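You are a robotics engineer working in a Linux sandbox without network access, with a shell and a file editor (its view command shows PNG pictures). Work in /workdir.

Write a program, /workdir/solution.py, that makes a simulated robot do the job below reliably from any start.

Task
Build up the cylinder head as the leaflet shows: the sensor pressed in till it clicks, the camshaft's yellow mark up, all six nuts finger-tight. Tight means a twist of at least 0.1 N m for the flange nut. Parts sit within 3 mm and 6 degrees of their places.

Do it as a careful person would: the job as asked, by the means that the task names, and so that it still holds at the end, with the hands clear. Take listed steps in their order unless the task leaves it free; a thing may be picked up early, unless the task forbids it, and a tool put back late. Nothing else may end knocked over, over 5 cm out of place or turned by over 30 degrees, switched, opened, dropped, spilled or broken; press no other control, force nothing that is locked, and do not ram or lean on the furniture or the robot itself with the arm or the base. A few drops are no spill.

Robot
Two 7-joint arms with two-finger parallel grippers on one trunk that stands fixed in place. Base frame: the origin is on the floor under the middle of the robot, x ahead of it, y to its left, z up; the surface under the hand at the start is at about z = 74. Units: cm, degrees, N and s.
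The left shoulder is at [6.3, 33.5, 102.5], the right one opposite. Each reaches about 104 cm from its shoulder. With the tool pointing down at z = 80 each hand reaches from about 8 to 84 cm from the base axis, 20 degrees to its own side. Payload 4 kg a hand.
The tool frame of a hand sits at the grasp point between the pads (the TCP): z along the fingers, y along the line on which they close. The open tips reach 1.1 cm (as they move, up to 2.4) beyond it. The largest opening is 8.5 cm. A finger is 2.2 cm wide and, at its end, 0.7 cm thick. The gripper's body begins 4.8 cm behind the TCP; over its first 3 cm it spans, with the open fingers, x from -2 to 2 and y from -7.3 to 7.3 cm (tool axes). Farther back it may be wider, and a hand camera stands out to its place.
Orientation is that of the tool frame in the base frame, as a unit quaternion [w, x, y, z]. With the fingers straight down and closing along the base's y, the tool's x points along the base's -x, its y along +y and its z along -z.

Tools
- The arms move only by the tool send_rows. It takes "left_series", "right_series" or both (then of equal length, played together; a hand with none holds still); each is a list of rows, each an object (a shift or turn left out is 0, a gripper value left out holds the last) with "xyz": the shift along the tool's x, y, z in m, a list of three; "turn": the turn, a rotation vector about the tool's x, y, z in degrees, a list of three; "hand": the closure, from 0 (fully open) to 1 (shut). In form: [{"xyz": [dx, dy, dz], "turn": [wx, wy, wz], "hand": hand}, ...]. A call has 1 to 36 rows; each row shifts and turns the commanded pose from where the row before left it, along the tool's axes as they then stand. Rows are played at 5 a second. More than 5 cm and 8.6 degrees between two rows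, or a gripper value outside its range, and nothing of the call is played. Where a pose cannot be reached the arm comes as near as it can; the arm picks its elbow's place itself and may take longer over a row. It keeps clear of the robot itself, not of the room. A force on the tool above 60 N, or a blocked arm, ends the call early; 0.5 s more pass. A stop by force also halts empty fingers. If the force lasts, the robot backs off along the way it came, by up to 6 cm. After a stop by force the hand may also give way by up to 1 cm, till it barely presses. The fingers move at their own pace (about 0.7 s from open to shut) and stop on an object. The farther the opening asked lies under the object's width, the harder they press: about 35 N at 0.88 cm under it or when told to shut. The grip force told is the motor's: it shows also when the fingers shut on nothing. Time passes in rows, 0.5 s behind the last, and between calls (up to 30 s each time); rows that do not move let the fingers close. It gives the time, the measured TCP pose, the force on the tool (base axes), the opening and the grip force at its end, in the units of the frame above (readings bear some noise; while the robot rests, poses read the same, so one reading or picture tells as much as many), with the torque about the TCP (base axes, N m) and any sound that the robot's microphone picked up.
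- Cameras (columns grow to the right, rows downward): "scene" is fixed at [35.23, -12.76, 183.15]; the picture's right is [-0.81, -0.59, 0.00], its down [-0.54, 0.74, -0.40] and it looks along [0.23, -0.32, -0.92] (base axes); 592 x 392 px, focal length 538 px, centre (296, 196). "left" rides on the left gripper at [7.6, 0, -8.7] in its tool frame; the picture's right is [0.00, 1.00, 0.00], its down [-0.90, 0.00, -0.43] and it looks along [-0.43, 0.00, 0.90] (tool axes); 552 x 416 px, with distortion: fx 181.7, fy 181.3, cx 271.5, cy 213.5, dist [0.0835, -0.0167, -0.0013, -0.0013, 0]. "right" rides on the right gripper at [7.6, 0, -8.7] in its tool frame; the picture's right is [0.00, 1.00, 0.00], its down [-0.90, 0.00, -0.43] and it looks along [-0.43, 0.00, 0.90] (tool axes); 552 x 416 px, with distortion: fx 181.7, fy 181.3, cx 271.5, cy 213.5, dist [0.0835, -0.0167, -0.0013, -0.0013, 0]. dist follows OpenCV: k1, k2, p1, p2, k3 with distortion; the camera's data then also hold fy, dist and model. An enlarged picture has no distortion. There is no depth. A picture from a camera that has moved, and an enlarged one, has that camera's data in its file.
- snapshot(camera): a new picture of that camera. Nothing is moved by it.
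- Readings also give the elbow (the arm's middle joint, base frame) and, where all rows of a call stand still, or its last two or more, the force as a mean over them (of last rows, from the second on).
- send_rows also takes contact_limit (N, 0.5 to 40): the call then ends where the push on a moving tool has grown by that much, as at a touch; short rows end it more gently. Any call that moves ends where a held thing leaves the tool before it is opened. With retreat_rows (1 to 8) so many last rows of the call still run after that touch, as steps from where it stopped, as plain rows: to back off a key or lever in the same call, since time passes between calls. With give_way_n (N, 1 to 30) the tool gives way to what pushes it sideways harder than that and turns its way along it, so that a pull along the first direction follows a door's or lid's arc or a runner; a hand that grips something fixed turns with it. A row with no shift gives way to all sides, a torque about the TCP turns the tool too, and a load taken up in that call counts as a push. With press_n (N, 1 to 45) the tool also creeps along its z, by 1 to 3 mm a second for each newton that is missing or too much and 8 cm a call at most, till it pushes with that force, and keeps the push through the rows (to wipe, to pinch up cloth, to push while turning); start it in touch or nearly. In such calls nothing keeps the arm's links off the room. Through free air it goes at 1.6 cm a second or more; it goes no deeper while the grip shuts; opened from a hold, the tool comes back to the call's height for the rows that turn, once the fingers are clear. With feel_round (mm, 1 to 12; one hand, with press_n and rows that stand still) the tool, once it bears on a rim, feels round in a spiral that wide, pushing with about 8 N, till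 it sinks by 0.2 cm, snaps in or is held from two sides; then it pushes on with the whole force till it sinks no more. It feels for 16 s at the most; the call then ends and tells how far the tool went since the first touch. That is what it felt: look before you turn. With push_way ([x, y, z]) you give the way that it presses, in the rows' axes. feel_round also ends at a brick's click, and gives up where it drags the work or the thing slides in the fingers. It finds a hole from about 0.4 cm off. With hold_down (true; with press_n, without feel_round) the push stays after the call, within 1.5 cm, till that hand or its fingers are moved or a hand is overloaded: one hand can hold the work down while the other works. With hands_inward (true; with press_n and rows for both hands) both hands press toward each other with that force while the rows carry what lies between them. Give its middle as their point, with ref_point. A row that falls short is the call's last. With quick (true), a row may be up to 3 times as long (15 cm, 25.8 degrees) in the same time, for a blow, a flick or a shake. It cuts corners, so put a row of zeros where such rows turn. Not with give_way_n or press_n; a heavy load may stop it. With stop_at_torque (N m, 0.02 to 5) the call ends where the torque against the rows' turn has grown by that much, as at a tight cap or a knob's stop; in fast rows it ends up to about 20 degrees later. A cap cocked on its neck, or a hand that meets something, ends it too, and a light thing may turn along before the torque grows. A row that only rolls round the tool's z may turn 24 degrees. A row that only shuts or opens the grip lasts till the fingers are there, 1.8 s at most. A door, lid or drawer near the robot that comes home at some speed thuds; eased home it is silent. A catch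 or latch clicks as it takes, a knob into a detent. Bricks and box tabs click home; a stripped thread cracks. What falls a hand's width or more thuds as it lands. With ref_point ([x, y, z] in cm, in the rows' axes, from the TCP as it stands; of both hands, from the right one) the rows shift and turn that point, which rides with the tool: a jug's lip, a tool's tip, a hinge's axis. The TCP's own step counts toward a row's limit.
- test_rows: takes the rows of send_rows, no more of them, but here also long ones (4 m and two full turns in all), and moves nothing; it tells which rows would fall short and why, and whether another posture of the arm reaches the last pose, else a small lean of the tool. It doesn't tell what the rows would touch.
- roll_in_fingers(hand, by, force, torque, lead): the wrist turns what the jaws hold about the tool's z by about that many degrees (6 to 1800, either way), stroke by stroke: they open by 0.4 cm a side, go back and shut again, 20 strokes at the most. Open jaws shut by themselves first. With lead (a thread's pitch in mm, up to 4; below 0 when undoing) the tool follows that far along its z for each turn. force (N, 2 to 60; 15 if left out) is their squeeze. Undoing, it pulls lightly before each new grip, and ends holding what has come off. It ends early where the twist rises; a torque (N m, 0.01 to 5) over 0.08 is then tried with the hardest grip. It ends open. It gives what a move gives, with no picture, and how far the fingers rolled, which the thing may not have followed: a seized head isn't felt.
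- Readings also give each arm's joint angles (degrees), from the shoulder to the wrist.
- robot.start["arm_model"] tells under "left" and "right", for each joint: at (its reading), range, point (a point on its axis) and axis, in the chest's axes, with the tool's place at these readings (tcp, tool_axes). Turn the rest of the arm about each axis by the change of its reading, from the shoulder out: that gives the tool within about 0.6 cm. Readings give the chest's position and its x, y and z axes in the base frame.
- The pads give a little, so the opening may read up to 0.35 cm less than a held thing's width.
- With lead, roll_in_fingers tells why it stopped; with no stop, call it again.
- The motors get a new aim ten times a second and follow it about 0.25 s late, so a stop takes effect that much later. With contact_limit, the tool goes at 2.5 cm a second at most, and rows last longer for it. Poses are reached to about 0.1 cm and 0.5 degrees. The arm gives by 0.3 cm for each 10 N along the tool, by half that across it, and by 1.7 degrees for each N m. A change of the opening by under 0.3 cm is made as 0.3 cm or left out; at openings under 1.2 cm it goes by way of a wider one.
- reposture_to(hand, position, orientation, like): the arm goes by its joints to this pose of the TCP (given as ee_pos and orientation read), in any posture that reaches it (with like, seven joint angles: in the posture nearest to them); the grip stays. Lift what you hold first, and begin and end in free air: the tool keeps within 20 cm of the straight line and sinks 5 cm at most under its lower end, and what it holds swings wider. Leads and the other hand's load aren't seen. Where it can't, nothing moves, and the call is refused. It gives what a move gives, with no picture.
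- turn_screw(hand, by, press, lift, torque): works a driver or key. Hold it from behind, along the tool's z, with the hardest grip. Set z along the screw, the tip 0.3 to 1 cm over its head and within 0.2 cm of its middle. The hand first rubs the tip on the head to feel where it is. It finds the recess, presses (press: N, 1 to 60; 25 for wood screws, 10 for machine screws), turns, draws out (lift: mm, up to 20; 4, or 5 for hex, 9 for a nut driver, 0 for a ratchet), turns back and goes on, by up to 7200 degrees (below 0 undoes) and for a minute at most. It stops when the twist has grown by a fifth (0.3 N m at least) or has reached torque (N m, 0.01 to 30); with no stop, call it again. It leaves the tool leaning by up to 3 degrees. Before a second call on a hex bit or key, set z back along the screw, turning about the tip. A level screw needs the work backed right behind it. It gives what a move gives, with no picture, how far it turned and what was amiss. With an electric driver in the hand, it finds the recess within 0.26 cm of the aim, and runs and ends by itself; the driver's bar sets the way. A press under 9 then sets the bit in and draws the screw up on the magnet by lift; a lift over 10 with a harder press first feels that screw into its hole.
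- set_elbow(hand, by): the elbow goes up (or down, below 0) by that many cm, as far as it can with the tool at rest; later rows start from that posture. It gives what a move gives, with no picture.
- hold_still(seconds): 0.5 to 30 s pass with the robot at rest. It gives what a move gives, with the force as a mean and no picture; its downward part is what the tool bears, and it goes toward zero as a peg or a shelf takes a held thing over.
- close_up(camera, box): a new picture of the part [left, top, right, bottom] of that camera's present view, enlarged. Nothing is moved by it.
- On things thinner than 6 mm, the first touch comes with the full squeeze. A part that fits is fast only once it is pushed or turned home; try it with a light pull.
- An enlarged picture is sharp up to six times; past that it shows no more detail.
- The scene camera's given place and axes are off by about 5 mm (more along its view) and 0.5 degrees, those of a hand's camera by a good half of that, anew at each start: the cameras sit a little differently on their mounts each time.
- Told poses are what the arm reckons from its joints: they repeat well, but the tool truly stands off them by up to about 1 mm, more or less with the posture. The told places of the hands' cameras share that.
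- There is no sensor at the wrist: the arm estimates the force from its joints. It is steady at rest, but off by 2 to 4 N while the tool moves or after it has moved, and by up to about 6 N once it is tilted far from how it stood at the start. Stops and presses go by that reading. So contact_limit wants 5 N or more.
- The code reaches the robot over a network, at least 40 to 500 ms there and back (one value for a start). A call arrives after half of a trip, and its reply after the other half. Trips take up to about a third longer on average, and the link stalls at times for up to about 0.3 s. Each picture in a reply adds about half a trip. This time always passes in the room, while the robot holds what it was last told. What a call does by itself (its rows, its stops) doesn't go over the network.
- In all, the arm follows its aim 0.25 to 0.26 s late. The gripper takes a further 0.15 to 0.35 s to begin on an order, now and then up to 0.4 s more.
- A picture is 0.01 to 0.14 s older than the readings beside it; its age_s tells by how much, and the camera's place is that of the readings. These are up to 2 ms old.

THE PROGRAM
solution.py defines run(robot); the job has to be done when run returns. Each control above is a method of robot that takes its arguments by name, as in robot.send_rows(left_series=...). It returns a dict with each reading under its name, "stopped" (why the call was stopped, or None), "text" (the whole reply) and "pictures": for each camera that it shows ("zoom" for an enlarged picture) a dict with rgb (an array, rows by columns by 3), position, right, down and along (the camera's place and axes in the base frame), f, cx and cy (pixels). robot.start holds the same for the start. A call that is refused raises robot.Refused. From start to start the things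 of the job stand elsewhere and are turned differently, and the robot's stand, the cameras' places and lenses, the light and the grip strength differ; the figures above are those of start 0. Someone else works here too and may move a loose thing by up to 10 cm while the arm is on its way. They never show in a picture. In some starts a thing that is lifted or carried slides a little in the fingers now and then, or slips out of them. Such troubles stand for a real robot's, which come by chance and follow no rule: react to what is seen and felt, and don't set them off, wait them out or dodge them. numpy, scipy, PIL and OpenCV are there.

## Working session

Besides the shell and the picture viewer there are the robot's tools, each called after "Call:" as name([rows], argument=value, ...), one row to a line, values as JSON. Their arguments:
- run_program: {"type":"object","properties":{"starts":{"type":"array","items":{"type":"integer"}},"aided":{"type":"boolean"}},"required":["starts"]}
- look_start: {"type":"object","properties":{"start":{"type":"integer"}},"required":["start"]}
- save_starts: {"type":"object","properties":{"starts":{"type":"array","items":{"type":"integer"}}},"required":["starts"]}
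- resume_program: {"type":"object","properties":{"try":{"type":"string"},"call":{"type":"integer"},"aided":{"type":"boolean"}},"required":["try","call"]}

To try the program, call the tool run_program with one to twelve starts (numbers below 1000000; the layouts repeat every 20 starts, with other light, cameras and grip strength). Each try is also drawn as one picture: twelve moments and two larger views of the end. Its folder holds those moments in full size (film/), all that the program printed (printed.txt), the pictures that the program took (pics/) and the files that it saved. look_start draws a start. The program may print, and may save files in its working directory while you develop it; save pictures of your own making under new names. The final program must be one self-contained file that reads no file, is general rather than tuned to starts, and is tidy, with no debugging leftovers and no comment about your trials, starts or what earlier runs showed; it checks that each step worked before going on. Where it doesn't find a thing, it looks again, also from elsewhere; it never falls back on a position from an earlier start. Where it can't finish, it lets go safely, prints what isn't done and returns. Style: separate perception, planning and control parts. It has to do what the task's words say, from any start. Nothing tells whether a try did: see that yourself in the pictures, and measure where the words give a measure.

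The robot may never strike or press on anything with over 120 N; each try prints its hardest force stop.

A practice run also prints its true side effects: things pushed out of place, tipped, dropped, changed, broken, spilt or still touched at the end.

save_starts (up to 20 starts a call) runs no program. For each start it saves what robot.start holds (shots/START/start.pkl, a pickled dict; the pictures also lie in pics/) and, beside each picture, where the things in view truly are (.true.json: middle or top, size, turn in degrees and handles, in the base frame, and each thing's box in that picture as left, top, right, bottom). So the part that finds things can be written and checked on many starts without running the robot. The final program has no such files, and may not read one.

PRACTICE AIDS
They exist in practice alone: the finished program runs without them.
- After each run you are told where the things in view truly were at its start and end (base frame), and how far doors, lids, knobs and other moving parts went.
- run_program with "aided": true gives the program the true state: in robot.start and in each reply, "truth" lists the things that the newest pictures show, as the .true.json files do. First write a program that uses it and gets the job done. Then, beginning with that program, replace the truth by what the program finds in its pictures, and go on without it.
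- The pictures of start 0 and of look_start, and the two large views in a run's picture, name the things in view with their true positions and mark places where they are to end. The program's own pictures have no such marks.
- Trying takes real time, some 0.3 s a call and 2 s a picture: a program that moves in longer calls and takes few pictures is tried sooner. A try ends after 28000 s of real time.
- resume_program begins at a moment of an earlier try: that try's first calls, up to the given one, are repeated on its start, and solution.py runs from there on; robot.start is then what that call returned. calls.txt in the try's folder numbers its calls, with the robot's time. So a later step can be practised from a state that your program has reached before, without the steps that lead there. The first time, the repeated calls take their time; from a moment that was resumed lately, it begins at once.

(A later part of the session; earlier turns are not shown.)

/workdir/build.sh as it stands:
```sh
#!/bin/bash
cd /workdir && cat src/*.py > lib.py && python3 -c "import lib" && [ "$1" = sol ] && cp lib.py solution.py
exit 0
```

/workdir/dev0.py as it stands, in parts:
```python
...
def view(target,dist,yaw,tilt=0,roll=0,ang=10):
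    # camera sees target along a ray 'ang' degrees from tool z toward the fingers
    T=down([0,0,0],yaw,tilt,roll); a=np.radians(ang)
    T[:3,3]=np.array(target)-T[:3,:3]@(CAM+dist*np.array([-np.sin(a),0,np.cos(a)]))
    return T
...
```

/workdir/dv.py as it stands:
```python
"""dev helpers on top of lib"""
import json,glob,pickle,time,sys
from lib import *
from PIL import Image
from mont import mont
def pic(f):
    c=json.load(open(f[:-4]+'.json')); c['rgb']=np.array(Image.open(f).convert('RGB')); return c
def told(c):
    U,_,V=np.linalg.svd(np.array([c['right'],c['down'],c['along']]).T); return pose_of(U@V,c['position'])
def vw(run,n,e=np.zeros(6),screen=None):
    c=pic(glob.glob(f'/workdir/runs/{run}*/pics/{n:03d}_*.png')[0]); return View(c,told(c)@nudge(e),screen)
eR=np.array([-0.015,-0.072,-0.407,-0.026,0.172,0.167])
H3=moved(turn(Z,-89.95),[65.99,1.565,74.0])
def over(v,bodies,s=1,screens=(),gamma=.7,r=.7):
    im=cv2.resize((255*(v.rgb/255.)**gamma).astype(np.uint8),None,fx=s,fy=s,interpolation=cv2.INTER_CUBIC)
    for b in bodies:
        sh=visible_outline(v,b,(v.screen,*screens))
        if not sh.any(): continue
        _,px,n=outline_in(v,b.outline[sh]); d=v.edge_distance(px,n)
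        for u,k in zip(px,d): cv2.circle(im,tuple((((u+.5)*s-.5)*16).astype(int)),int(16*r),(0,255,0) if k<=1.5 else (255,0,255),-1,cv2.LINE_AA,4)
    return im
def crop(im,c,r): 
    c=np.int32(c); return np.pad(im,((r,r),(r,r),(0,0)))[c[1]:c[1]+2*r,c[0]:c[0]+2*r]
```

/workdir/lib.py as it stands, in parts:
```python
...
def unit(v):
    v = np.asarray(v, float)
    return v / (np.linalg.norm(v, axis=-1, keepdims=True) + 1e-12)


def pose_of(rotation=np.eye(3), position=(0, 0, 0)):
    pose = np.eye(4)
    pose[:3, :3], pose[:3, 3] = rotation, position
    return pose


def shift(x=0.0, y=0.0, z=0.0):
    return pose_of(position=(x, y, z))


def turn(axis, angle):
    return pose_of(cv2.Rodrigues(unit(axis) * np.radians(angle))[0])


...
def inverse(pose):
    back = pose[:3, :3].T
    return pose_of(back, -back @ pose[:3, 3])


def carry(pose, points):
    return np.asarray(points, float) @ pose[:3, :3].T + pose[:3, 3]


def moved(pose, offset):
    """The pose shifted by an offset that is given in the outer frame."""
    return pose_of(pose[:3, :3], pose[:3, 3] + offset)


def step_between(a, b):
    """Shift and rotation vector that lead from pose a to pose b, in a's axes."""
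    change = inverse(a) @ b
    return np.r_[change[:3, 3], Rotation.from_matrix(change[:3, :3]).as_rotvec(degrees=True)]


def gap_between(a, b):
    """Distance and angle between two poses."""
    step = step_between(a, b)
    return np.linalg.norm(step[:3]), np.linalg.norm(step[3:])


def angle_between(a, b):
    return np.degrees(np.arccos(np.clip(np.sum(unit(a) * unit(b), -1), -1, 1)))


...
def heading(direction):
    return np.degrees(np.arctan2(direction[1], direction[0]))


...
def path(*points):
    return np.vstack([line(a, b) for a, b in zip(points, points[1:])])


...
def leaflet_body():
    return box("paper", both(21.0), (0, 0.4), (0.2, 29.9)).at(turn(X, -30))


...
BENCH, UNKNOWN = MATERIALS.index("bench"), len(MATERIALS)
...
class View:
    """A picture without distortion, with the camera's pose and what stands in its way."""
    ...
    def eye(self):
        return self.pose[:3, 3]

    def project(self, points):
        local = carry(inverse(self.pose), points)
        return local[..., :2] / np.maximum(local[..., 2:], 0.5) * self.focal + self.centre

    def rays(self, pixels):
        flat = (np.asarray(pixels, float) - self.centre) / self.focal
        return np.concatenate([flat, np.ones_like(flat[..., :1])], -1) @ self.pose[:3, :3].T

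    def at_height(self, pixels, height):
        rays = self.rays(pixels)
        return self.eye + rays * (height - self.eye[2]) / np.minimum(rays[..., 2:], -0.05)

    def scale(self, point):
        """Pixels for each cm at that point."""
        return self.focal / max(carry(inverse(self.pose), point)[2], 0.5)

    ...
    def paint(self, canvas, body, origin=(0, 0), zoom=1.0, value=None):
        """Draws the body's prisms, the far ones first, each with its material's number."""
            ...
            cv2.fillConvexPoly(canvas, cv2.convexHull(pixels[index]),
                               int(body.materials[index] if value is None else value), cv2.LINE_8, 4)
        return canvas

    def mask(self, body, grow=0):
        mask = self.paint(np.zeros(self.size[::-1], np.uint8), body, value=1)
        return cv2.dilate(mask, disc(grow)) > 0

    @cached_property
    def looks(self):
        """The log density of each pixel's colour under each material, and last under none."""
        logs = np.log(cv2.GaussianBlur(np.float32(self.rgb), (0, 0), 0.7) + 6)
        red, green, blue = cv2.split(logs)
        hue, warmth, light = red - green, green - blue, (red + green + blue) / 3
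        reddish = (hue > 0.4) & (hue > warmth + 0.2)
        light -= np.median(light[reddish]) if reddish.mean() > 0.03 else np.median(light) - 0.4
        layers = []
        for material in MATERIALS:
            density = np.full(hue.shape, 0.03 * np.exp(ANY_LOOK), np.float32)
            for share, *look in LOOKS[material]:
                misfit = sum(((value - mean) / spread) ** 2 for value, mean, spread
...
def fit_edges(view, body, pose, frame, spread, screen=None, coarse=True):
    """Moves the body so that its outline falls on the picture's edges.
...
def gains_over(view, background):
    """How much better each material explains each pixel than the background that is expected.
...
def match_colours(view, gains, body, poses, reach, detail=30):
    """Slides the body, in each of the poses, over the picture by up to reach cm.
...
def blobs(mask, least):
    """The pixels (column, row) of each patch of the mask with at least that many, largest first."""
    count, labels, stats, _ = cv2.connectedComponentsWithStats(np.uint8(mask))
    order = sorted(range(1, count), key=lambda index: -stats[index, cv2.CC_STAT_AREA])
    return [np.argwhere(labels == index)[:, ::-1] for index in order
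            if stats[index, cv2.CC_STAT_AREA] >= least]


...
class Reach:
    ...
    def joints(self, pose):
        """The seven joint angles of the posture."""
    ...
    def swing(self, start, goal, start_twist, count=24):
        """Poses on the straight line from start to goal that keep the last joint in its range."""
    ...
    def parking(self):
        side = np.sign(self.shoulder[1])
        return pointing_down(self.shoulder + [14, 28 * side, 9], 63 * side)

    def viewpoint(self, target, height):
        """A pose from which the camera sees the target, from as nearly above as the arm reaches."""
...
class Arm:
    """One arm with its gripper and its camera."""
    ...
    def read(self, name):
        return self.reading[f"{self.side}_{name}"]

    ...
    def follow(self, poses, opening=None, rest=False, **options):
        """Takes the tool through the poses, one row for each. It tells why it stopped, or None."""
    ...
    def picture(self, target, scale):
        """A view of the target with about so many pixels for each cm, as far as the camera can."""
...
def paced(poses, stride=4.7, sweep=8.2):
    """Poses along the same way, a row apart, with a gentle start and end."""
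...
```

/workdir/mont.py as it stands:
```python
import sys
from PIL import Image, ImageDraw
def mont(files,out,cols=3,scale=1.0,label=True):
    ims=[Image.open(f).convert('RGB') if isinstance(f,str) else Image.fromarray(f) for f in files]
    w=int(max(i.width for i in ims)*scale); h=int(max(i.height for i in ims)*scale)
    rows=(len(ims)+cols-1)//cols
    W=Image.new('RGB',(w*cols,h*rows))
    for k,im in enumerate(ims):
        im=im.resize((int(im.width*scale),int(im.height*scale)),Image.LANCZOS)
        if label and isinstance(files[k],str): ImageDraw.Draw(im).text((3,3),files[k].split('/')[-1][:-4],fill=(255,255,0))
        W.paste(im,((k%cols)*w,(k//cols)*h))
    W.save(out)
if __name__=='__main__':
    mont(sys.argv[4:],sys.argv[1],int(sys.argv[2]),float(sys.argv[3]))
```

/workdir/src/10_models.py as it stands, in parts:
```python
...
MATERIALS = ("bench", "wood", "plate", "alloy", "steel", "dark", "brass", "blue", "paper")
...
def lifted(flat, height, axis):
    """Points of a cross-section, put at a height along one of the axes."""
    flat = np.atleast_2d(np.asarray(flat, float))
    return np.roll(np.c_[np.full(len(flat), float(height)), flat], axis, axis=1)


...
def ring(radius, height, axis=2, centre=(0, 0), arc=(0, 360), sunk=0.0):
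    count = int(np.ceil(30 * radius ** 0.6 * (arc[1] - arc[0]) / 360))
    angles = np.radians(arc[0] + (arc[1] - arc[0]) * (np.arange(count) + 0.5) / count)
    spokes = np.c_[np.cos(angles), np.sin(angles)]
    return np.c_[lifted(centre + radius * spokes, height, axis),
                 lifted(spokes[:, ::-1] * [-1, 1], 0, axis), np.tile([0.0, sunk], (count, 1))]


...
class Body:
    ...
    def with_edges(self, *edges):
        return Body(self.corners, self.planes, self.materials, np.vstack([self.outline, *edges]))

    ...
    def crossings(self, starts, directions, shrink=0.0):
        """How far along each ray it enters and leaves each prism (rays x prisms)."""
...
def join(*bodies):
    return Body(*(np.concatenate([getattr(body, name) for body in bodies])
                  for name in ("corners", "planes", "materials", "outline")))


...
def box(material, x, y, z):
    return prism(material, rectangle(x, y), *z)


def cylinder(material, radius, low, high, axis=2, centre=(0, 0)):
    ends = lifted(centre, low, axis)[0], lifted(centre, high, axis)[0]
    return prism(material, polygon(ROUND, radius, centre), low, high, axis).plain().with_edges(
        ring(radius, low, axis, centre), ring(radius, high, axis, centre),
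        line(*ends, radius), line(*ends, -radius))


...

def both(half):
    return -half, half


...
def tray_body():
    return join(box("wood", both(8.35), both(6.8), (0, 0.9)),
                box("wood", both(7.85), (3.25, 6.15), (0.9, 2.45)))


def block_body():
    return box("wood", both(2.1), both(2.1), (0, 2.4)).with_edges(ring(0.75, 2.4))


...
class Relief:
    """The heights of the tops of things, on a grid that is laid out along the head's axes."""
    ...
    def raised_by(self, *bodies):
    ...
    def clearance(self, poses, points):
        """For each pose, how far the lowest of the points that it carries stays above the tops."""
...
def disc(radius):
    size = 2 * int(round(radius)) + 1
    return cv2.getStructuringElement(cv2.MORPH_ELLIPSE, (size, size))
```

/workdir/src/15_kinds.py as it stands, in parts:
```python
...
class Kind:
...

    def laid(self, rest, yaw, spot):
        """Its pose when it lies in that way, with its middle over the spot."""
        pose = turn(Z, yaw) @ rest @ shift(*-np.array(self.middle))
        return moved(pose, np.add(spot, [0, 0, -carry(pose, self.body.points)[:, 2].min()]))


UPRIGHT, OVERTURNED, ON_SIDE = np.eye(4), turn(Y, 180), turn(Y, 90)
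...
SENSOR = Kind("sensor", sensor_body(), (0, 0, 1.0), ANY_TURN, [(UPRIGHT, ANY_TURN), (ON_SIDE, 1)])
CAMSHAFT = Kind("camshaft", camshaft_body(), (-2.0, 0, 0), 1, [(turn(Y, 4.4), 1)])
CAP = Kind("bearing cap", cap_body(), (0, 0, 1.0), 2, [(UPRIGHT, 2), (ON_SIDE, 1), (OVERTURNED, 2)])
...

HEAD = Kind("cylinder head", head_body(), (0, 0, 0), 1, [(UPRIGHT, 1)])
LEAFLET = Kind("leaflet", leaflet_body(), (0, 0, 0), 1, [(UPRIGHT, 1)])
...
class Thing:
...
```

View /workdir/v/a.png

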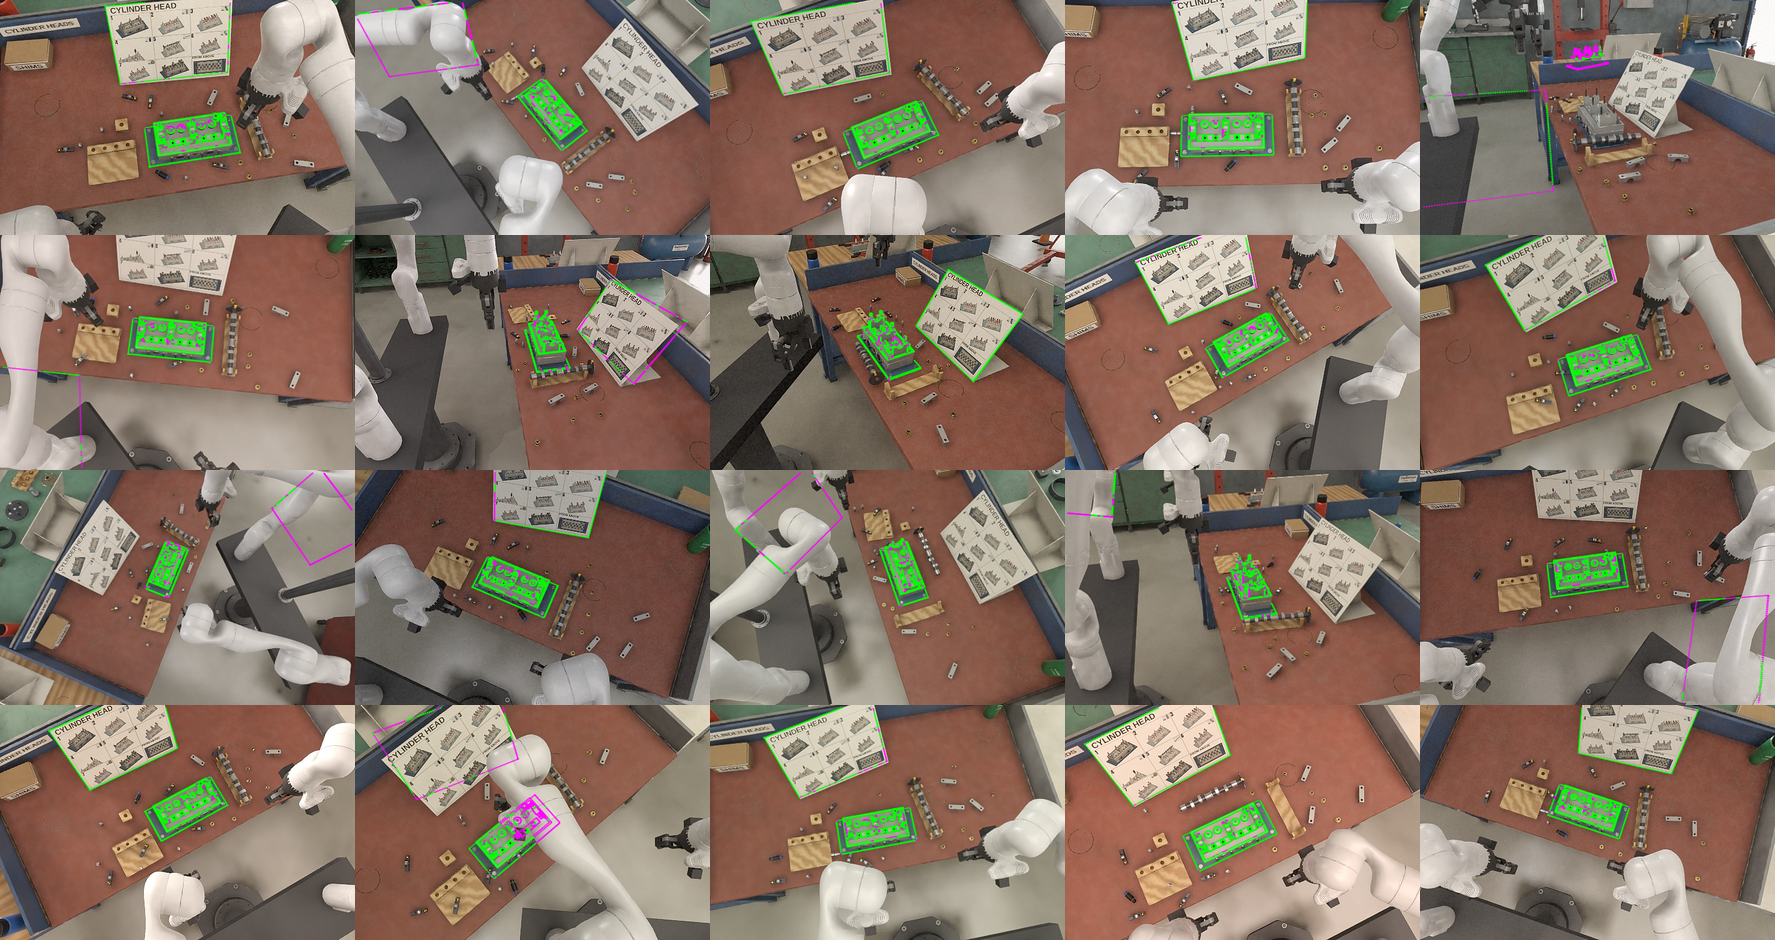

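```bash
cd /workdir && python3 - <<'EOF'
s=open('src/10_models.py').read()
s=s.replace('''                box("wood", both(7.85), (3.25, 6.15), (0.9, 2.45)))''','''                box("wood", both(7.85), (3.25, 6.15), (0.9, 2.45)),
                *(socket(0.68, 2.45, (x, 4.7)) for x in (-6, -2, 2, 6)))''')
s=s.replace('''    return box("wood", both(2.1), both(2.1), (0, 2.4)).with_edges(ring(0.75, 2.4))''','''    return join(box("wood", both(2.1), both(2.1), (0, 2.4)), socket(0.75, 2.4))''')
s=s.replace('''def both(half):''','''def socket(radius, top, centre=(0, 0)):
    """The dark mouth of a hole."""
    return cylinder("dark", radius, top - 0.01, top, centre=centre).plain().with_edges(
        ring(radius, top, centre=centre))


def both(half):''')
open('src/10_models.py','w').write(s)
s=open('src/15_kinds.py').read()
s=s.replace('''    def laid(self''','''    @cached_property
    def skin(self):
        return self.body.skin(0.5)

    def laid(self''').replace("[(turn(Y, 4.4), 1)]","[(UPRIGHT, 1)]")
open('src/15_kinds.py','w').write(s)
EOF
cat > src/25_scene.py <<'EOF'


# ======================================================================================
# Perception: the things on the bench
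# ======================================================================================

BENCH_HEIGHT = 74.0
TIPPINGS = np.array([turn(Y, pitch) @ turn(X, roll) for pitch in range(-20, 21, 2) for roll in range(-20, 21, 2)])


def camera_pose(picture):
    axes = np.array([picture["right"], picture["down"], picture["along"]]).T
    return pose_of(Rotation.from_matrix(axes).as_matrix(), picture["position"])


def swivelled(kind, pose, yaws):
    """The pose, turned by each yaw about the upright through the thing's middle."""
    middle = shift(*carry(pose, kind.middle))
    return [middle @ turn(Z, yaw) @ inverse(middle) @ pose for yaw in yaws]


def distinct(matches, count, apart=(3, 40)):
    """The best matches whose poses differ by more than that distance or angle."""
    kept = []
    for match in sorted(matches, key=lambda match: -match[0]):
        if len(kept) < count and all(np.any(np.array(gap_between(match[1], other[1])) > apart) for other in kept):
            kept.append(match)
    return kept


def bench_points(view, level):
    """The points of the bench's top that the view shows bare."""
    bare = view.looks[..., BENCH] > np.delete(view.looks, [BENCH, MATERIALS.index("steel")], 2).max(2)
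    patches = blobs(cv2.morphologyEx(np.uint8(bare), cv2.MORPH_OPEN, disc(3)), 1500)
    pixels = np.vstack([np.zeros((0, 2)), *(patch[::3] for patch in patches)])
    return view.at_height(pixels[view.rays(pixels)[:, 2] < -0.2], level)


def inside(outline, point):
    """How far the point lies inside a convex outline on the bench."""
    return cv2.pointPolygonTest(outline, (float(point[0]), float(point[1])), True)


def find_large(view, kind, spots, yaws, fits_in):
    """Finds a large thing that stands near one of the spots, turned by one of yaws(spot)."""
    gains = gains_over(view, np.full(view.size[::-1], BENCH))
    matches = [match_colours(view, gains, kind.body, [moved(turn(Z, yaw), spot) for yaw in yaws(spot)], 9)[0]
               for spot in spots]
    things = [Thing(kind, np.eye(4), 0.0)]
    for _, pose in distinct([match for match in matches if fits_in(match[1])], 6, (4, 15)):
        for _ in range(2):
            _, pose = match_colours(view, gains, kind.body, swivelled(kind, pose, range(-8, 9, 2)), 3, 80)[0]
        fit = fit_edges(view, kind.body, pose, pose, (0.7, 0.7, 0.4, 0.1, 0.1, 2))
        things.append(Thing(kind, fit.pose, fit.support))
    return max(things, key=lambda thing: thing.support)


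def find_head(view):
    """The head, which stands on the bench and faces the robot; None where it is not seen."""
    points = bench_points(view, BENCH_HEIGHT)
    points = points[np.hypot(*points[:, :2].T) < 125]
    if len(points) < 100:
        return None
    bench = cv2.convexHull(np.float32(points[:, :2]))
    spots = [np.array([x, y, BENCH_HEIGHT]) for x in range(0, 106, 13) for y in range(-91, 92, 13)
             if inside(bench, (x, y)) > 0 and np.hypot(x, y) < 105]
    head = find_large(view, HEAD, spots, lambda spot: heading(spot) - 90 + np.arange(-72, 73, 12),
                      lambda pose: inside(bench, pose[:3, 3]) > 5)
    return head if head.support > 0.5 else None


def find_leaflet(view, head):
    """The leaflet, which stands behind the head and faces it; None where it is not seen."""
    spots = carry(head.pose, [(x, y, 0) for x in range(-26, 27, 13) for y in (22, 35)])
    leaflet = find_large(view, LEAFLET, spots, lambda spot: heading(head.pose[:3, 0]) + np.arange(-30, 31, 10),
                         lambda pose: True)
    return leaflet if leaflet.support > 0.5 else None


class Scene:
    """What is known of the bench: the fixtures, the loose parts and those that are fitted."""

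    def __init__(self, head):
        self.head = head
        self.fixtures = {HEAD: head}
        self.loose, self.fitted = [], []
        self.bare = np.zeros(Relief(head.pose).heights.shape, np.uint8)[::10, ::10].copy()
        self.bench = None
        self.ground = Relief(head.pose).raised_by(head.body)

    @property
    def level(self):
        return self.head.pose[2, 3]

    def things(self, but=None):
        return [thing for thing in (*self.fixtures.values(), *self.fitted, *self.loose) if thing is not but]

    def screen(self, but=None):
        return join(*(thing.body for thing in self.things(but)))

    def set_fixture(self, thing):
        old = self.fixtures.get(thing.kind)
        if old is None or np.abs(old.body.points - thing.body.points).max() > 0.06:
            self.fixtures[thing.kind] = thing
            self.ground = Relief(self.head.pose).raised_by(*(other.body for other in self.fixtures.values()))

    def note_bench(self, view):
        """Adds what the view shows bare to what is known of the bench's top."""
        points = bench_points(view, self.level)
        cells = np.int32(np.round(self.ground.cells(points) / 10))
        cells = cells[np.all((cells >= 0) & (cells < self.bare.shape[::-1]), 1)]
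        self.bare[cells[:, 1], cells[:, 0]] = 1
        whole = blobs(cv2.morphologyEx(self.bare, cv2.MORPH_CLOSE, disc(3)), 1)
        if whole:
            corners = lifted(cv2.convexHull(np.int32(whole[0]))[:, 0] + Relief.LOW, 0, 2)
            self.bench = cv2.convexHull(np.float32(carry(self.head.pose, corners)[:, :2]))

    def gains(self, view, known, hidden):
        """The colour gains over the bench and the known things, with the hidden bodies left out."""
        rows, columns = np.mgrid[:view.size[1]:4, :view.size[0]:4]
        pixels = np.c_[columns.ravel(), rows.ravel()]
        points, corners = view.at_height(pixels, self.level)[:, :2], self.bench[:, 0]
        sides = unit(np.roll(corners, -1, 0) - corners)[:, ::-1] * [-1, 1]
        on_bench = np.all(points @ sides.T - np.sum(sides * corners, 1) > 0.3, 1).reshape(rows.shape)
        background = cv2.resize(np.uint8(np.where(on_bench, BENCH, UNKNOWN)), tuple(view.size),
                                interpolation=cv2.INTER_NEAREST)
        for thing in known:
            view.paint(background, thing.body)
        plain = np.isin(background, [MATERIALS.index(name) for name in ("bench", "wood", "plate")])
        for body in filter(None, hidden):
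            plain &= ~view.mask(body)
        background[cv2.erode(np.uint8(plain), disc(1 + 0.08 * view.scale(view.at_height(view.size / 2, self.level)))) == 0] = UNKNOWN
        return gains_over(view, background)

    def resting_poses(self, view, kind, pose):
        """The poses near that one, seen at the same place, in which the thing may rest."""
        def along_ray(pose, rise):
            middle = carry(pose, kind.middle)
            return moved(pose, view.at_height(view.project(middle), middle[2] + rise) - middle)

        def dropped(pose, tippings):
            for _ in range(2):
                middle = shift(*carry(pose, kind.middle))
                tipped = middle @ tippings @ inverse(middle) @ pose
                gaps = self.ground.clearance(tipped, kind.middle + 0.85 * (kind.skin - kind.middle) * [1, 1, 1])
                best = np.argmax(gaps - 0.3 * np.sqrt(1 - np.minimum(tippings[:, 2, 2], 1)))
                gap = gaps[best] - 0.15 * (middle[2, 3] - carry(tipped[best], kind.skin)[:, 2].min())
                pose = along_ray(pose, -gap)
            return moved(tipped[best], carry(pose, kind.middle) - middle[:3, 3])

        flat = along_ray(pose, self.level - carry(pose, kind.skin)[:, 2].min())
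        poses = [dropped(pose, TIPPINGS), dropped(pose, np.eye(4)[None]), flat]
        return [match[1] for match in distinct([(-index, pose) for index, pose in enumerate(poses)], 3, (0.25, 1))]

    def recognise(self, view, gains, kinds, patch):
        """The thing of one of these kinds that best explains a patch of the picture."""
        ray = unit(view.rays(patch.mean(0)))
        enter, leave = join(*(thing.body for thing in self.fixtures.values())).crossings([view.eye], [ray])
        level = max([self.level, *(view.eye[2] + ray[2] * enter[leave > enter])])
        spot = view.at_height(patch.mean(0), level + 0.8) - 0.8 * Z
        reach = np.ptp(patch, axis=0).max() / view.scale(spot) / 2 + 0.5
        matches = []
        for kind in kinds:
            for rest, like in kind.rests:
                poses = [kind.laid(rest, yaw, spot) for yaw in range(0, 360 // like, 15)]
                matches += [(*match, kind) for match in distinct(match_colours(view, gains, kind.body, poses, reach), 2)]
        matches.sort(key=lambda match: -match[0])
        best, screen = (0.0, None), join(*(thing.body for thing in self.fixtures.values()))
        for score, pose, kind in matches[:5]:
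            if score < max(0.55 * matches[0][0], 0.5):
                break
            score, pose = match_colours(view, gains, kind.body, swivelled(kind, pose, range(-9, 10, 3)), 0.5, 60)[0]
            for resting in self.resting_poses(view, kind, pose):
                tipped = angle_between(resting[2, :3], pose[2, :3]) > 1
                spread = (0.15, 0.15, 0.15, 3, 3, 4) if tipped else (0.15, 0.15, 0.05, 0.2, 0.2, 4)
                fit = fit_edges(view, kind.body, resting, shift(*carry(resting, kind.middle)), spread,
                                screen if resting[2, 3] < self.level else None)
                merit = fit.support + 0.5 * score / matches[0][0]
                if merit > best[0]:
                    best = merit, Thing(kind, fit.pose, fit.support)
                    best[1].score = score
        return best[1]
EOF
./build.sh; cat > t1.py <<'EOF'
from dv import *
I=[];Hs={}
for s in range(20):
    c=pic(f'shots/{s}/pics/000_scene.png'); v=View(c,told(c)); t=time.time()
    h=find_head(v); t1=time.time()-t
    if not h: print(s,'none'); continue
    l=find_leaflet(v,h)
    print(s,h.pose[:3,3].round(1),round(heading(h.pose[:3,0]),1),round(h.support,2),'leaf',l and (step_between(h.pose,l.pose).round(1),round(l.support,2)),round(t1,1),round(time.time()-t,1))
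    Hs[s]=h.pose
pickle.dump(Hs,open('heads.pkl','wb'))
EOF
python3 t1.py
```

```text
0 [ 53.6 -46.4  74.1] -134.8 0.79 leaf (array([-2.1, 24.7,  0.6, -0.1,  0.1, -3.2]), np.float64(0.92)) 1.8 2.1
1 [66.  -4.5 74.1] -90.1 0.75 leaf (array([12. , 23.4,  0.8, -0.1,  0.1, -5.1]), np.float64(0.96)) 1.9 2.3
2 [66.   6.3 74.1] -89.6 0.84 leaf (array([-11.4,  26.9,  -0.8,   0. ,   0. , -10.6]), np.float64(0.94)) 1.9 2.3
3 [65.1  1.3 74.3] -90.3 0.83 leaf (array([ 8.4, 24.4,  0.2,  0.1,  0.1, 11.3]), np.float64(0.96)) 1.9 2.2
4 [66.4 16.  74.1] -90.1 0.65 leaf (array([-4.2, 14.8,  1.1, -0. ,  0. ,  5.2]), np.float64(0.92)) 2.1 2.5
5 [57.5 45.  73.4] -45.2 0.77 leaf (array([-2.7, 21.2,  0.6, -0. ,  0. , -3.5]), np.float64(0.97)) 1.8 2.1
6 [66.2  6.6 74.4] -90.2 0.72 leaf (array([ 9.4, 21.2,  0.9, -0.1, -0.1,  4.7]), np.float64(0.93)) 2.0 2.4
7 [48.5 44.5 74.9] -45.4 0.68 leaf (array([10.7, 20.7,  0.8,  0. ,  0. , -0.4]), np.float64(0.99)) 1.9 2.3
8 [ 51.9 -41.9  75. ] -135.0 0.78 leaf (array([-3.8, 22.4,  0.7, -0.1, -0.1, -6.5]), np.float64(0.96)) 1.9 2.3
9 [ 47.5 -45.3  75. ] -135.0 0.8 leaf (array([-4.2, 26.3,  0.7, -0.1, -0. , 13.1]), np.float64(0.98)) 1.9 2.2
10 [ 50.1 -41.9  73.8] -135.4 0.69 leaf (array([-8.1, 26.3,  0.4, -0. , -0. , -7.1]), np.float64(0.96)) 2.8 3.2
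11 [64.9  2.  75.2] -89.9 0.77 leaf (array([-0.7, 27.8,  0.3, -0. , -0. , 12.1]), np.float64(0.99)) 2.0 2.3
12 [66.1  1.5 73.6] -89.8 0.74 leaf (array([ 5.8, 27.8,  0.6, -0.1,  0. ,  5.1]), np.float64(0.94)) 2.0 2.4
13 [66.6  1.6 74. ] -90.4 0.69 leaf (array([ 7.7, 24.7,  1.6, -0. , -0.1,  5.5]), np.float64(0.97)) 1.9 2.3
14 [ 51.2 -49.3  74.9] -135.0 0.8 leaf (array([  3. ,  24.2,   0.5,  -0. ,   0. , -11.3]), np.float64(0.99)) 1.9 2.2
15 [66.5  0.9 73.5] -90.0 0.8 leaf (array([-11.3,  26.2,   0.4,  -0.1,  -0.1,  -1.9]), np.float64(0.97)) 1.9 2.3
16 none
17 [66.1 16.6 74.4] -90.1 0.76 leaf (array([-9.5, 24.9,  0.8, -0.1, -0. , 13.7]), np.float64(0.9)) 1.9 2.1
18 [64.4 -3.4 73.5] -90.5 0.83 leaf (array([-7.3, 27.2,  0.3,  0. , -0. ,  3.1]), np.float64(0.89)) 1.8 2.2
19 [65.5 -8.  73.7] -90.6 0.8 leaf (array([ 7.9, 25.3,  0.1,  0. , -0. ,  5.4]), np.float64(0.92)) 1.9 2.2
```

```bash
cd /workdir && sed -i 's/box("paper", both(21.0), (0, 0.4), (0.2, 29.9))/box("paper", both(21.0), (0, 0.4), (0.7, 30.4))/' src/10_models.py && ./build.sh
cat > solution.py <<'EOF'
import sys,time,pickle; sys.path.insert(0,'/workdir')
from lib import *
def run(robot):
    t0=time.time(); arms=[Arm(robot,s) for s in('left','right')]; log=[]
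    def keep(tag,a,v): log.append(dict(tag=tag,side=a.side,pose=a.pose,mount=a.mount,w=a.opening,rgb=v.rgb,f=v.focal,c=v.centre+.5))
    def go(a,P):
        stop=a.follow(paced(a.reach.swing(a.aim,P,a.twist)),rest=True); e1=step_between(P,a.pose)
        print(a.side,stop or '',np.round(a.reach.joints(P)),a.read('joint angles'),e1.round(2))
    for a in arms:
        v=a.picture(carry(a.pose,[0,0,-.5]),33); keep('fingers',a,v)
        go(a,a.reach.parking())
        v=a.picture(carry(a.pose,[0,0,-.5]),33); keep('fingers',a,v)
    r=robot.snapshot(camera='scene'); p=r['pictures']['scene']; v=View(p,camera_pose(p))
    head=find_head(v); log.append(dict(tag='scene',p=p,head=head.pose))
    last=None
    for x in (0,-34,36):
        tgt=carry(head.pose,[x,2,0]); a=min(arms,key=lambda a:(a.reach.viewpoint(tgt,38)[1],a is not last))
        if last and a is not last: go(last,last.reach.parking())
        last=a; P,back=a.reach.viewpoint(tgt,38); print('back',back); go(a,P)
        keep('wide',a,a.picture(tgt,7))
        if x==0: keep('head',a,a.picture(tgt+8*Z,15))
        for dx in(-9,9):
            for dy in(-10,10): keep('tile',a,a.picture(carry(head.pose,[x+dx,2+dy,0]),15))
    pickle.dump(log,open('log.pkl','wb')); print('real',round(t0),round(time.time()-t0),'sim',a.reading['t'])
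EOF
```

```text
(no output)
```

Call:
run_program(starts=[3,4,16,0])

```text
start 3: the program crashed; ended at 0 s after 1 calls; force stops 0; side effects: none; picture: runs/013_start3/film.png
truly, at the start (base frame, cm): lash adjuster middle [74.5, 32.8, 75.8], turned 91.0 degrees; roller follower middle [81.9, 24.2, 74.9], turned -144.0 degrees; lash adjuster middle [75.2, 13.8, 74.6], turned 91.0 degrees; roller follower middle [58.1, 18.6, 74.9], turned 91.0 degrees; lash adjuster middle [66.9, 19.3, 74.6], turned 179.0 degrees; roller follower middle [52.2, 30.8, 74.9], turned -134.0 degrees; lash adjuster middle [83.2, 15.0, 75.8], turned 33.0 degrees; roller follower middle [80.0, 2.8, 74.9], turned -66.0 degrees; camshaft middle [71.2, -22.1, 78.1], turned -180.0 degrees; bearing cap middle [82.5, -4.5, 74.9], turned 150.0 degrees; bearing cap middle [69.2, -39.1, 74.9], turned -133.0 degrees; bearing cap middle [61.6, -33.5, 74.9], turned -141.0 degrees; flange nut middle [72.7, -33.0, 74.6], turned -131.0 degrees; flange nut middle [60.4, -50.9, 74.6], turned -72.0 degrees; flange nut middle [72.5, -28.4, 74.6], turned 113.0 degrees; flange nut middle [54.1, -31.7, 74.6], turned -160.0 degrees
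truly, at the end (base frame, cm): lash adjuster middle [74.5, 32.8, 75.8], turned 91.0 degrees; roller follower middle [81.9, 24.2, 74.9], turned -144.0 degrees; lash adjuster middle [75.2, 13.8, 74.6], turned 91.0 degrees; roller follower middle [58.1, 18.6, 74.9], turned 91.0 degrees; lash adjuster middle [66.9, 19.3, 74.6], turned 179.0 degrees; roller follower middle [52.2, 30.8, 74.9], turned -134.0 degrees; lash adjuster middle [83.2, 15.0, 75.8], turned 33.0 degrees; roller follower middle [80.0, 2.8, 74.9], turned -66.0 degrees; camshaft middle [71.2, -22.1, 78.1], turned -180.0 degrees; bearing cap middle [82.5, -4.5, 74.9], turned 150.0 degrees; bearing cap middle [69.2, -39.1, 74.9], turned -133.0 degrees; bearing cap middle [61.6, -33.5, 74.9], turned -141.0 degrees; flange nut middle [72.7, -33.0, 74.6], turned -131.0 degrees; flange nut middle [60.4, -50.9, 74.6], turned -72.0 degrees; flange nut middle [72.5, -28.4, 74.6], turned 113.0 degrees; flange nut middle [54.1, -31.7, 74.6], turned -160.0 degrees
Traceback (most recent call last):
  File "solution.py", line 10, in run
    v=a.picture(carry(a.pose,[0,0,-.5]),33); keep('fingers',a,v)
  File "/workdir/lib.py", line 1154, in picture
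    self.aim = self.pose
               ^^^^^^^^^
  File "/workdir/lib.py", line 1107, in pose
    w, x, y, z = self.read("orientation")
                 ~~~~~~~~~^^^^^^^^^^^^^^^
  File "/workdir/lib.py", line 1103, in read
    return self.reading[f"{self.side}_{name}"]
           ~~~~~~~~~~~~^^^^^^^^^^^^^^^^^^^^^^^
KeyError: 'left_orientation'

start 4: the program crashed; ended at 0 s after 1 calls; force stops 0; side effects: none; picture: runs/013_start4/film.png
truly, at the start (base frame, cm): lash adjuster middle [50.4, 39.9, 75.8], turned -163.0 degrees; roller follower middle [64.3, 60.7, 74.9], turned -18.0 degrees; lash adjuster middle [53.0, 27.5, 75.8], turned 70.0 degrees; roller follower middle [59.5, 50.5, 75.8], turned 28.0 degrees; lash adjuster middle [53.5, 49.9, 75.8], turned 170.0 degrees; roller follower middle [54.4, 59.0, 74.9], turned -80.0 degrees; lash adjuster middle [55.6, 23.5, 75.8], turned 33.0 degrees; roller follower middle [53.5, 41.3, 74.7], turned 2.0 degrees; camshaft middle [65.0, 2.2, 76.7], turned -1.0 degrees; bearing cap middle [69.3, -12.6, 74.9], turned -77.0 degrees; bearing cap middle [64.3, -19.3, 74.9], turned 88.0 degrees; bearing cap middle [84.2, -14.2, 74.9], turned 67.0 degrees; flange nut middle [73.6, -36.7, 74.6], turned 173.0 degrees; flange nut middle [81.7, -2.9, 74.6], turned -49.0 degrees; flange nut middle [59.5, -26.8, 74.6], turned -104.0 degrees; flange nut middle [52.8, 9.3, 74.6], turned 100.0 degrees
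truly, at the end (base frame, cm): lash adjuster middle [50.4, 39.9, 75.8], turned -163.0 degrees; roller follower middle [64.3, 60.7, 74.9], turned -18.0 degrees; lash adjuster middle [53.0, 27.5, 75.8], turned 70.0 degrees; roller follower middle [59.5, 50.5, 75.8], turned 28.0 degrees; lash adjuster middle [53.5, 49.9, 75.8], turned 170.0 degrees; roller follower middle [54.4, 59.0, 74.9], turned -80.0 degrees; lash adjuster middle [55.6, 23.5, 75.8], turned 33.0 degrees; roller follower middle [53.5, 41.3, 74.7], turned 2.0 degrees; camshaft middle [65.0, 2.2, 76.7], turned -1.0 degrees; bearing cap middle [69.3, -12.6, 74.9], turned -77.0 degrees; bearing cap middle [64.3, -19.3, 74.9], turned 88.0 degrees; bearing cap middle [84.2, -14.2, 74.9], turned 67.0 degrees; flange nut middle [73.6, -36.7, 74.6], turned 173.0 degrees; flange nut middle [81.7, -2.9, 74.6], turned -49.0 degrees; flange nut middle [59.5, -26.8, 74.6], turned -104.0 degrees; flange nut middle [52.8, 9.3, 74.6], turned 100.0 degrees
Traceback (most recent call last):
  File "solution.py", line 10, in run
    v=a.picture(carry(a.pose,[0,0,-.5]),33); keep('fingers',a,v)
  File "/workdir/lib.py", line 1154, in picture
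    self.aim = self.pose
               ^^^^^^^^^
  File "/workdir/lib.py", line 1107, in pose
    w, x, y, z = self.read("orientation")
                 ~~~~~~~~~^^^^^^^^^^^^^^^
  File "/workdir/lib.py", line 1103, in read
    return self.reading[f"{self.side}_{name}"]
           ~~~~~~~~~~~~^^^^^^^^^^^^^^^^^^^^^^^
KeyError: 'left_orientation'

start 16: the program crashed; ended at 0 s after 1 calls; force stops 0; side effects: none; picture: runs/013_start16/film.png
truly, at the start (base frame, cm): lash adjuster middle [47.2, 72.1, 75.8], turned 131.0 degrees; roller follower middle [28.8, 89.6, 74.9], turned 97.0 degrees; lash adjuster middle [44.7, 70.4, 75.8], turned 112.0 degrees; roller follower middle [12.1, 82.5, 74.9], turned 19.0 degrees; lash adjuster middle [22.3, 54.7, 75.8], turned 131.0 degrees; roller follower middle [15.5, 69.4, 75.8], turned 86.0 degrees; lash adjuster middle [34.3, 49.0, 76.6], turned -33.0 degrees; roller follower middle [26.5, 59.3, 75.5], turned 82.0 degrees; camshaft middle [64.1, 36.7, 78.1], turned -141.0 degrees; bearing cap middle [38.9, 37.9, 74.9], turned 137.0 degrees; bearing cap middle [58.2, 63.4, 74.9], turned -83.0 degrees; bearing cap middle [76.0, 19.2, 74.9], turned -109.0 degrees; flange nut middle [52.8, 22.7, 74.6], turned 32.0 degrees; flange nut middle [78.3, 46.9, 74.6], turned 35.0 degrees; flange nut middle [77.7, 24.9, 74.6], turned 104.0 degrees; flange nut middle [66.0, 26.7, 74.6], turned -20.0 degrees
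truly, at the end (base frame, cm): lash adjuster middle [47.2, 72.1, 75.8], turned 131.0 degrees; roller follower middle [28.8, 89.6, 74.9], turned 97.0 degrees; lash adjuster middle [44.7, 70.4, 75.8], turned 112.0 degrees; roller follower middle [12.1, 82.5, 74.9], turned 19.0 degrees; lash adjuster middle [22.3, 54.7, 75.8], turned 131.0 degrees; roller follower middle [15.5, 69.4, 75.8], turned 86.0 degrees; lash adjuster middle [34.3, 49.0, 76.6], turned -33.0 degrees; roller follower middle [26.5, 59.3, 75.5], turned 82.0 degrees; camshaft middle [64.1, 36.7, 78.1], turned -141.0 degrees; bearing cap middle [38.9, 37.9, 74.9], turned 137.0 degrees; bearing cap middle [58.2, 63.4, 74.9], turned -83.0 degrees; bearing cap middle [76.0, 19.2, 74.9], turned -109.0 degrees; flange nut middle [52.8, 22.7, 74.6], turned 32.0 degrees; flange nut middle [78.3, 46.9, 74.6], turned 35.0 degrees; flange nut middle [77.7, 24.9, 74.6], turned 104.0 degrees; flange nut middle [66.0, 26.7, 74.6], turned -20.0 degrees
Traceback (most recent call last):
  File "solution.py", line 10, in run
    v=a.picture(carry(a.pose,[0,0,-.5]),33); keep('fingers',a,v)
  File "/workdir/lib.py", line 1154, in picture
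    self.aim = self.pose
               ^^^^^^^^^
  File "/workdir/lib.py", line 1107, in pose
    w, x, y, z = self.read("orientation")
                 ~~~~~~~~~^^^^^^^^^^^^^^^
  File "/workdir/lib.py", line 1103, in read
    return self.reading[f"{self.side}_{name}"]
           ~~~~~~~~~~~~^^^^^^^^^^^^^^^^^^^^^^^
KeyError: 'left_orientation'

start 0: the program crashed; ended at 0 s after 1 calls; force stops 0; side effects: none; picture: runs/013_start0/film.png
truly, at the start (base frame, cm): lash adjuster middle [69.2, -46.9, 75.8], turned 1.0 degrees; roller follower middle [76.1, -49.1, 74.9], turned -150.0 degrees; lash adjuster middle [82.7, -29.5, 75.8], turned 74.0 degrees; roller follower middle [83.5, -45.7, 74.9], turned -69.0 degrees; lash adjuster middle [84.9, -20.6, 75.8], turned 0.0 degrees; roller follower middle [88.7, -16.6, 74.9], turned 130.0 degrees; lash adjuster middle [48.5, -33.1, 75.8], turned 163.0 degrees; roller follower middle [41.4, -43.7, 74.9], turned 115.0 degrees; camshaft middle [40.1, -63.4, 78.1], turned 139.0 degrees; bearing cap middle [58.0, -63.4, 74.9], turned 12.0 degrees; bearing cap middle [18.8, -60.7, 74.9], turned -61.0 degrees; bearing cap middle [31.4, -72.6, 74.9], turned 14.0 degrees; flange nut middle [37.9, -72.0, 74.6], turned 128.0 degrees; flange nut middle [28.4, -78.0, 74.6], turned -103.0 degrees; flange nut middle [48.3, -83.0, 74.6], turned -147.0 degrees; flange nut middle [31.6, -46.3, 74.6], turned -125.0 degrees
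truly, at the end (base frame, cm): lash adjuster middle [69.2, -46.9, 75.8], turned 1.0 degrees; roller follower middle [76.1, -49.1, 74.9], turned -150.0 degrees; lash adjuster middle [82.7, -29.5, 75.8], turned 74.0 degrees; roller follower middle [83.5, -45.7, 74.9], turned -69.0 degrees; lash adjuster middle [84.9, -20.6, 75.8], turned 0.0 degrees; roller follower middle [88.7, -16.6, 74.9], turned 130.0 degrees; lash adjuster middle [48.5, -33.1, 75.8], turned 163.0 degrees; roller follower middle [41.4, -43.7, 74.9], turned 115.0 degrees; camshaft middle [40.1, -63.4, 78.1], turned 139.0 degrees; bearing cap middle [58.0, -63.4, 74.9], turned 12.0 degrees; bearing cap middle [18.8, -60.7, 74.9], turned -61.0 degrees; bearing cap middle [31.4, -72.6, 74.9], turned 14.0 degrees; flange nut middle [37.9, -72.0, 74.6], turned 128.0 degrees; flange nut middle [28.4, -78.0, 74.6], turned -103.0 degrees; flange nut middle [48.3, -83.0, 74.6], turned -147.0 degrees; flange nut middle [31.6, -46.3, 74.6], turned -125.0 degrees
Traceback (most recent call last):
  File "solution.py", line 10, in run
    v=a.picture(carry(a.pose,[0,0,-.5]),33); keep('fingers',a,v)
  File "/workdir/lib.py", line 1154, in picture
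    self.aim = self.pose
               ^^^^^^^^^
  File "/workdir/lib.py", line 1107, in pose
    w, x, y, z = self.read("orientation")
                 ~~~~~~~~~^^^^^^^^^^^^^^^
  File "/workdir/lib.py", line 1103, in read
    return self.reading[f"{self.side}_{name}"]
           ~~~~~~~~~~~~^^^^^^^^^^^^^^^^^^^^^^^
KeyError: 'left_orientation'
```

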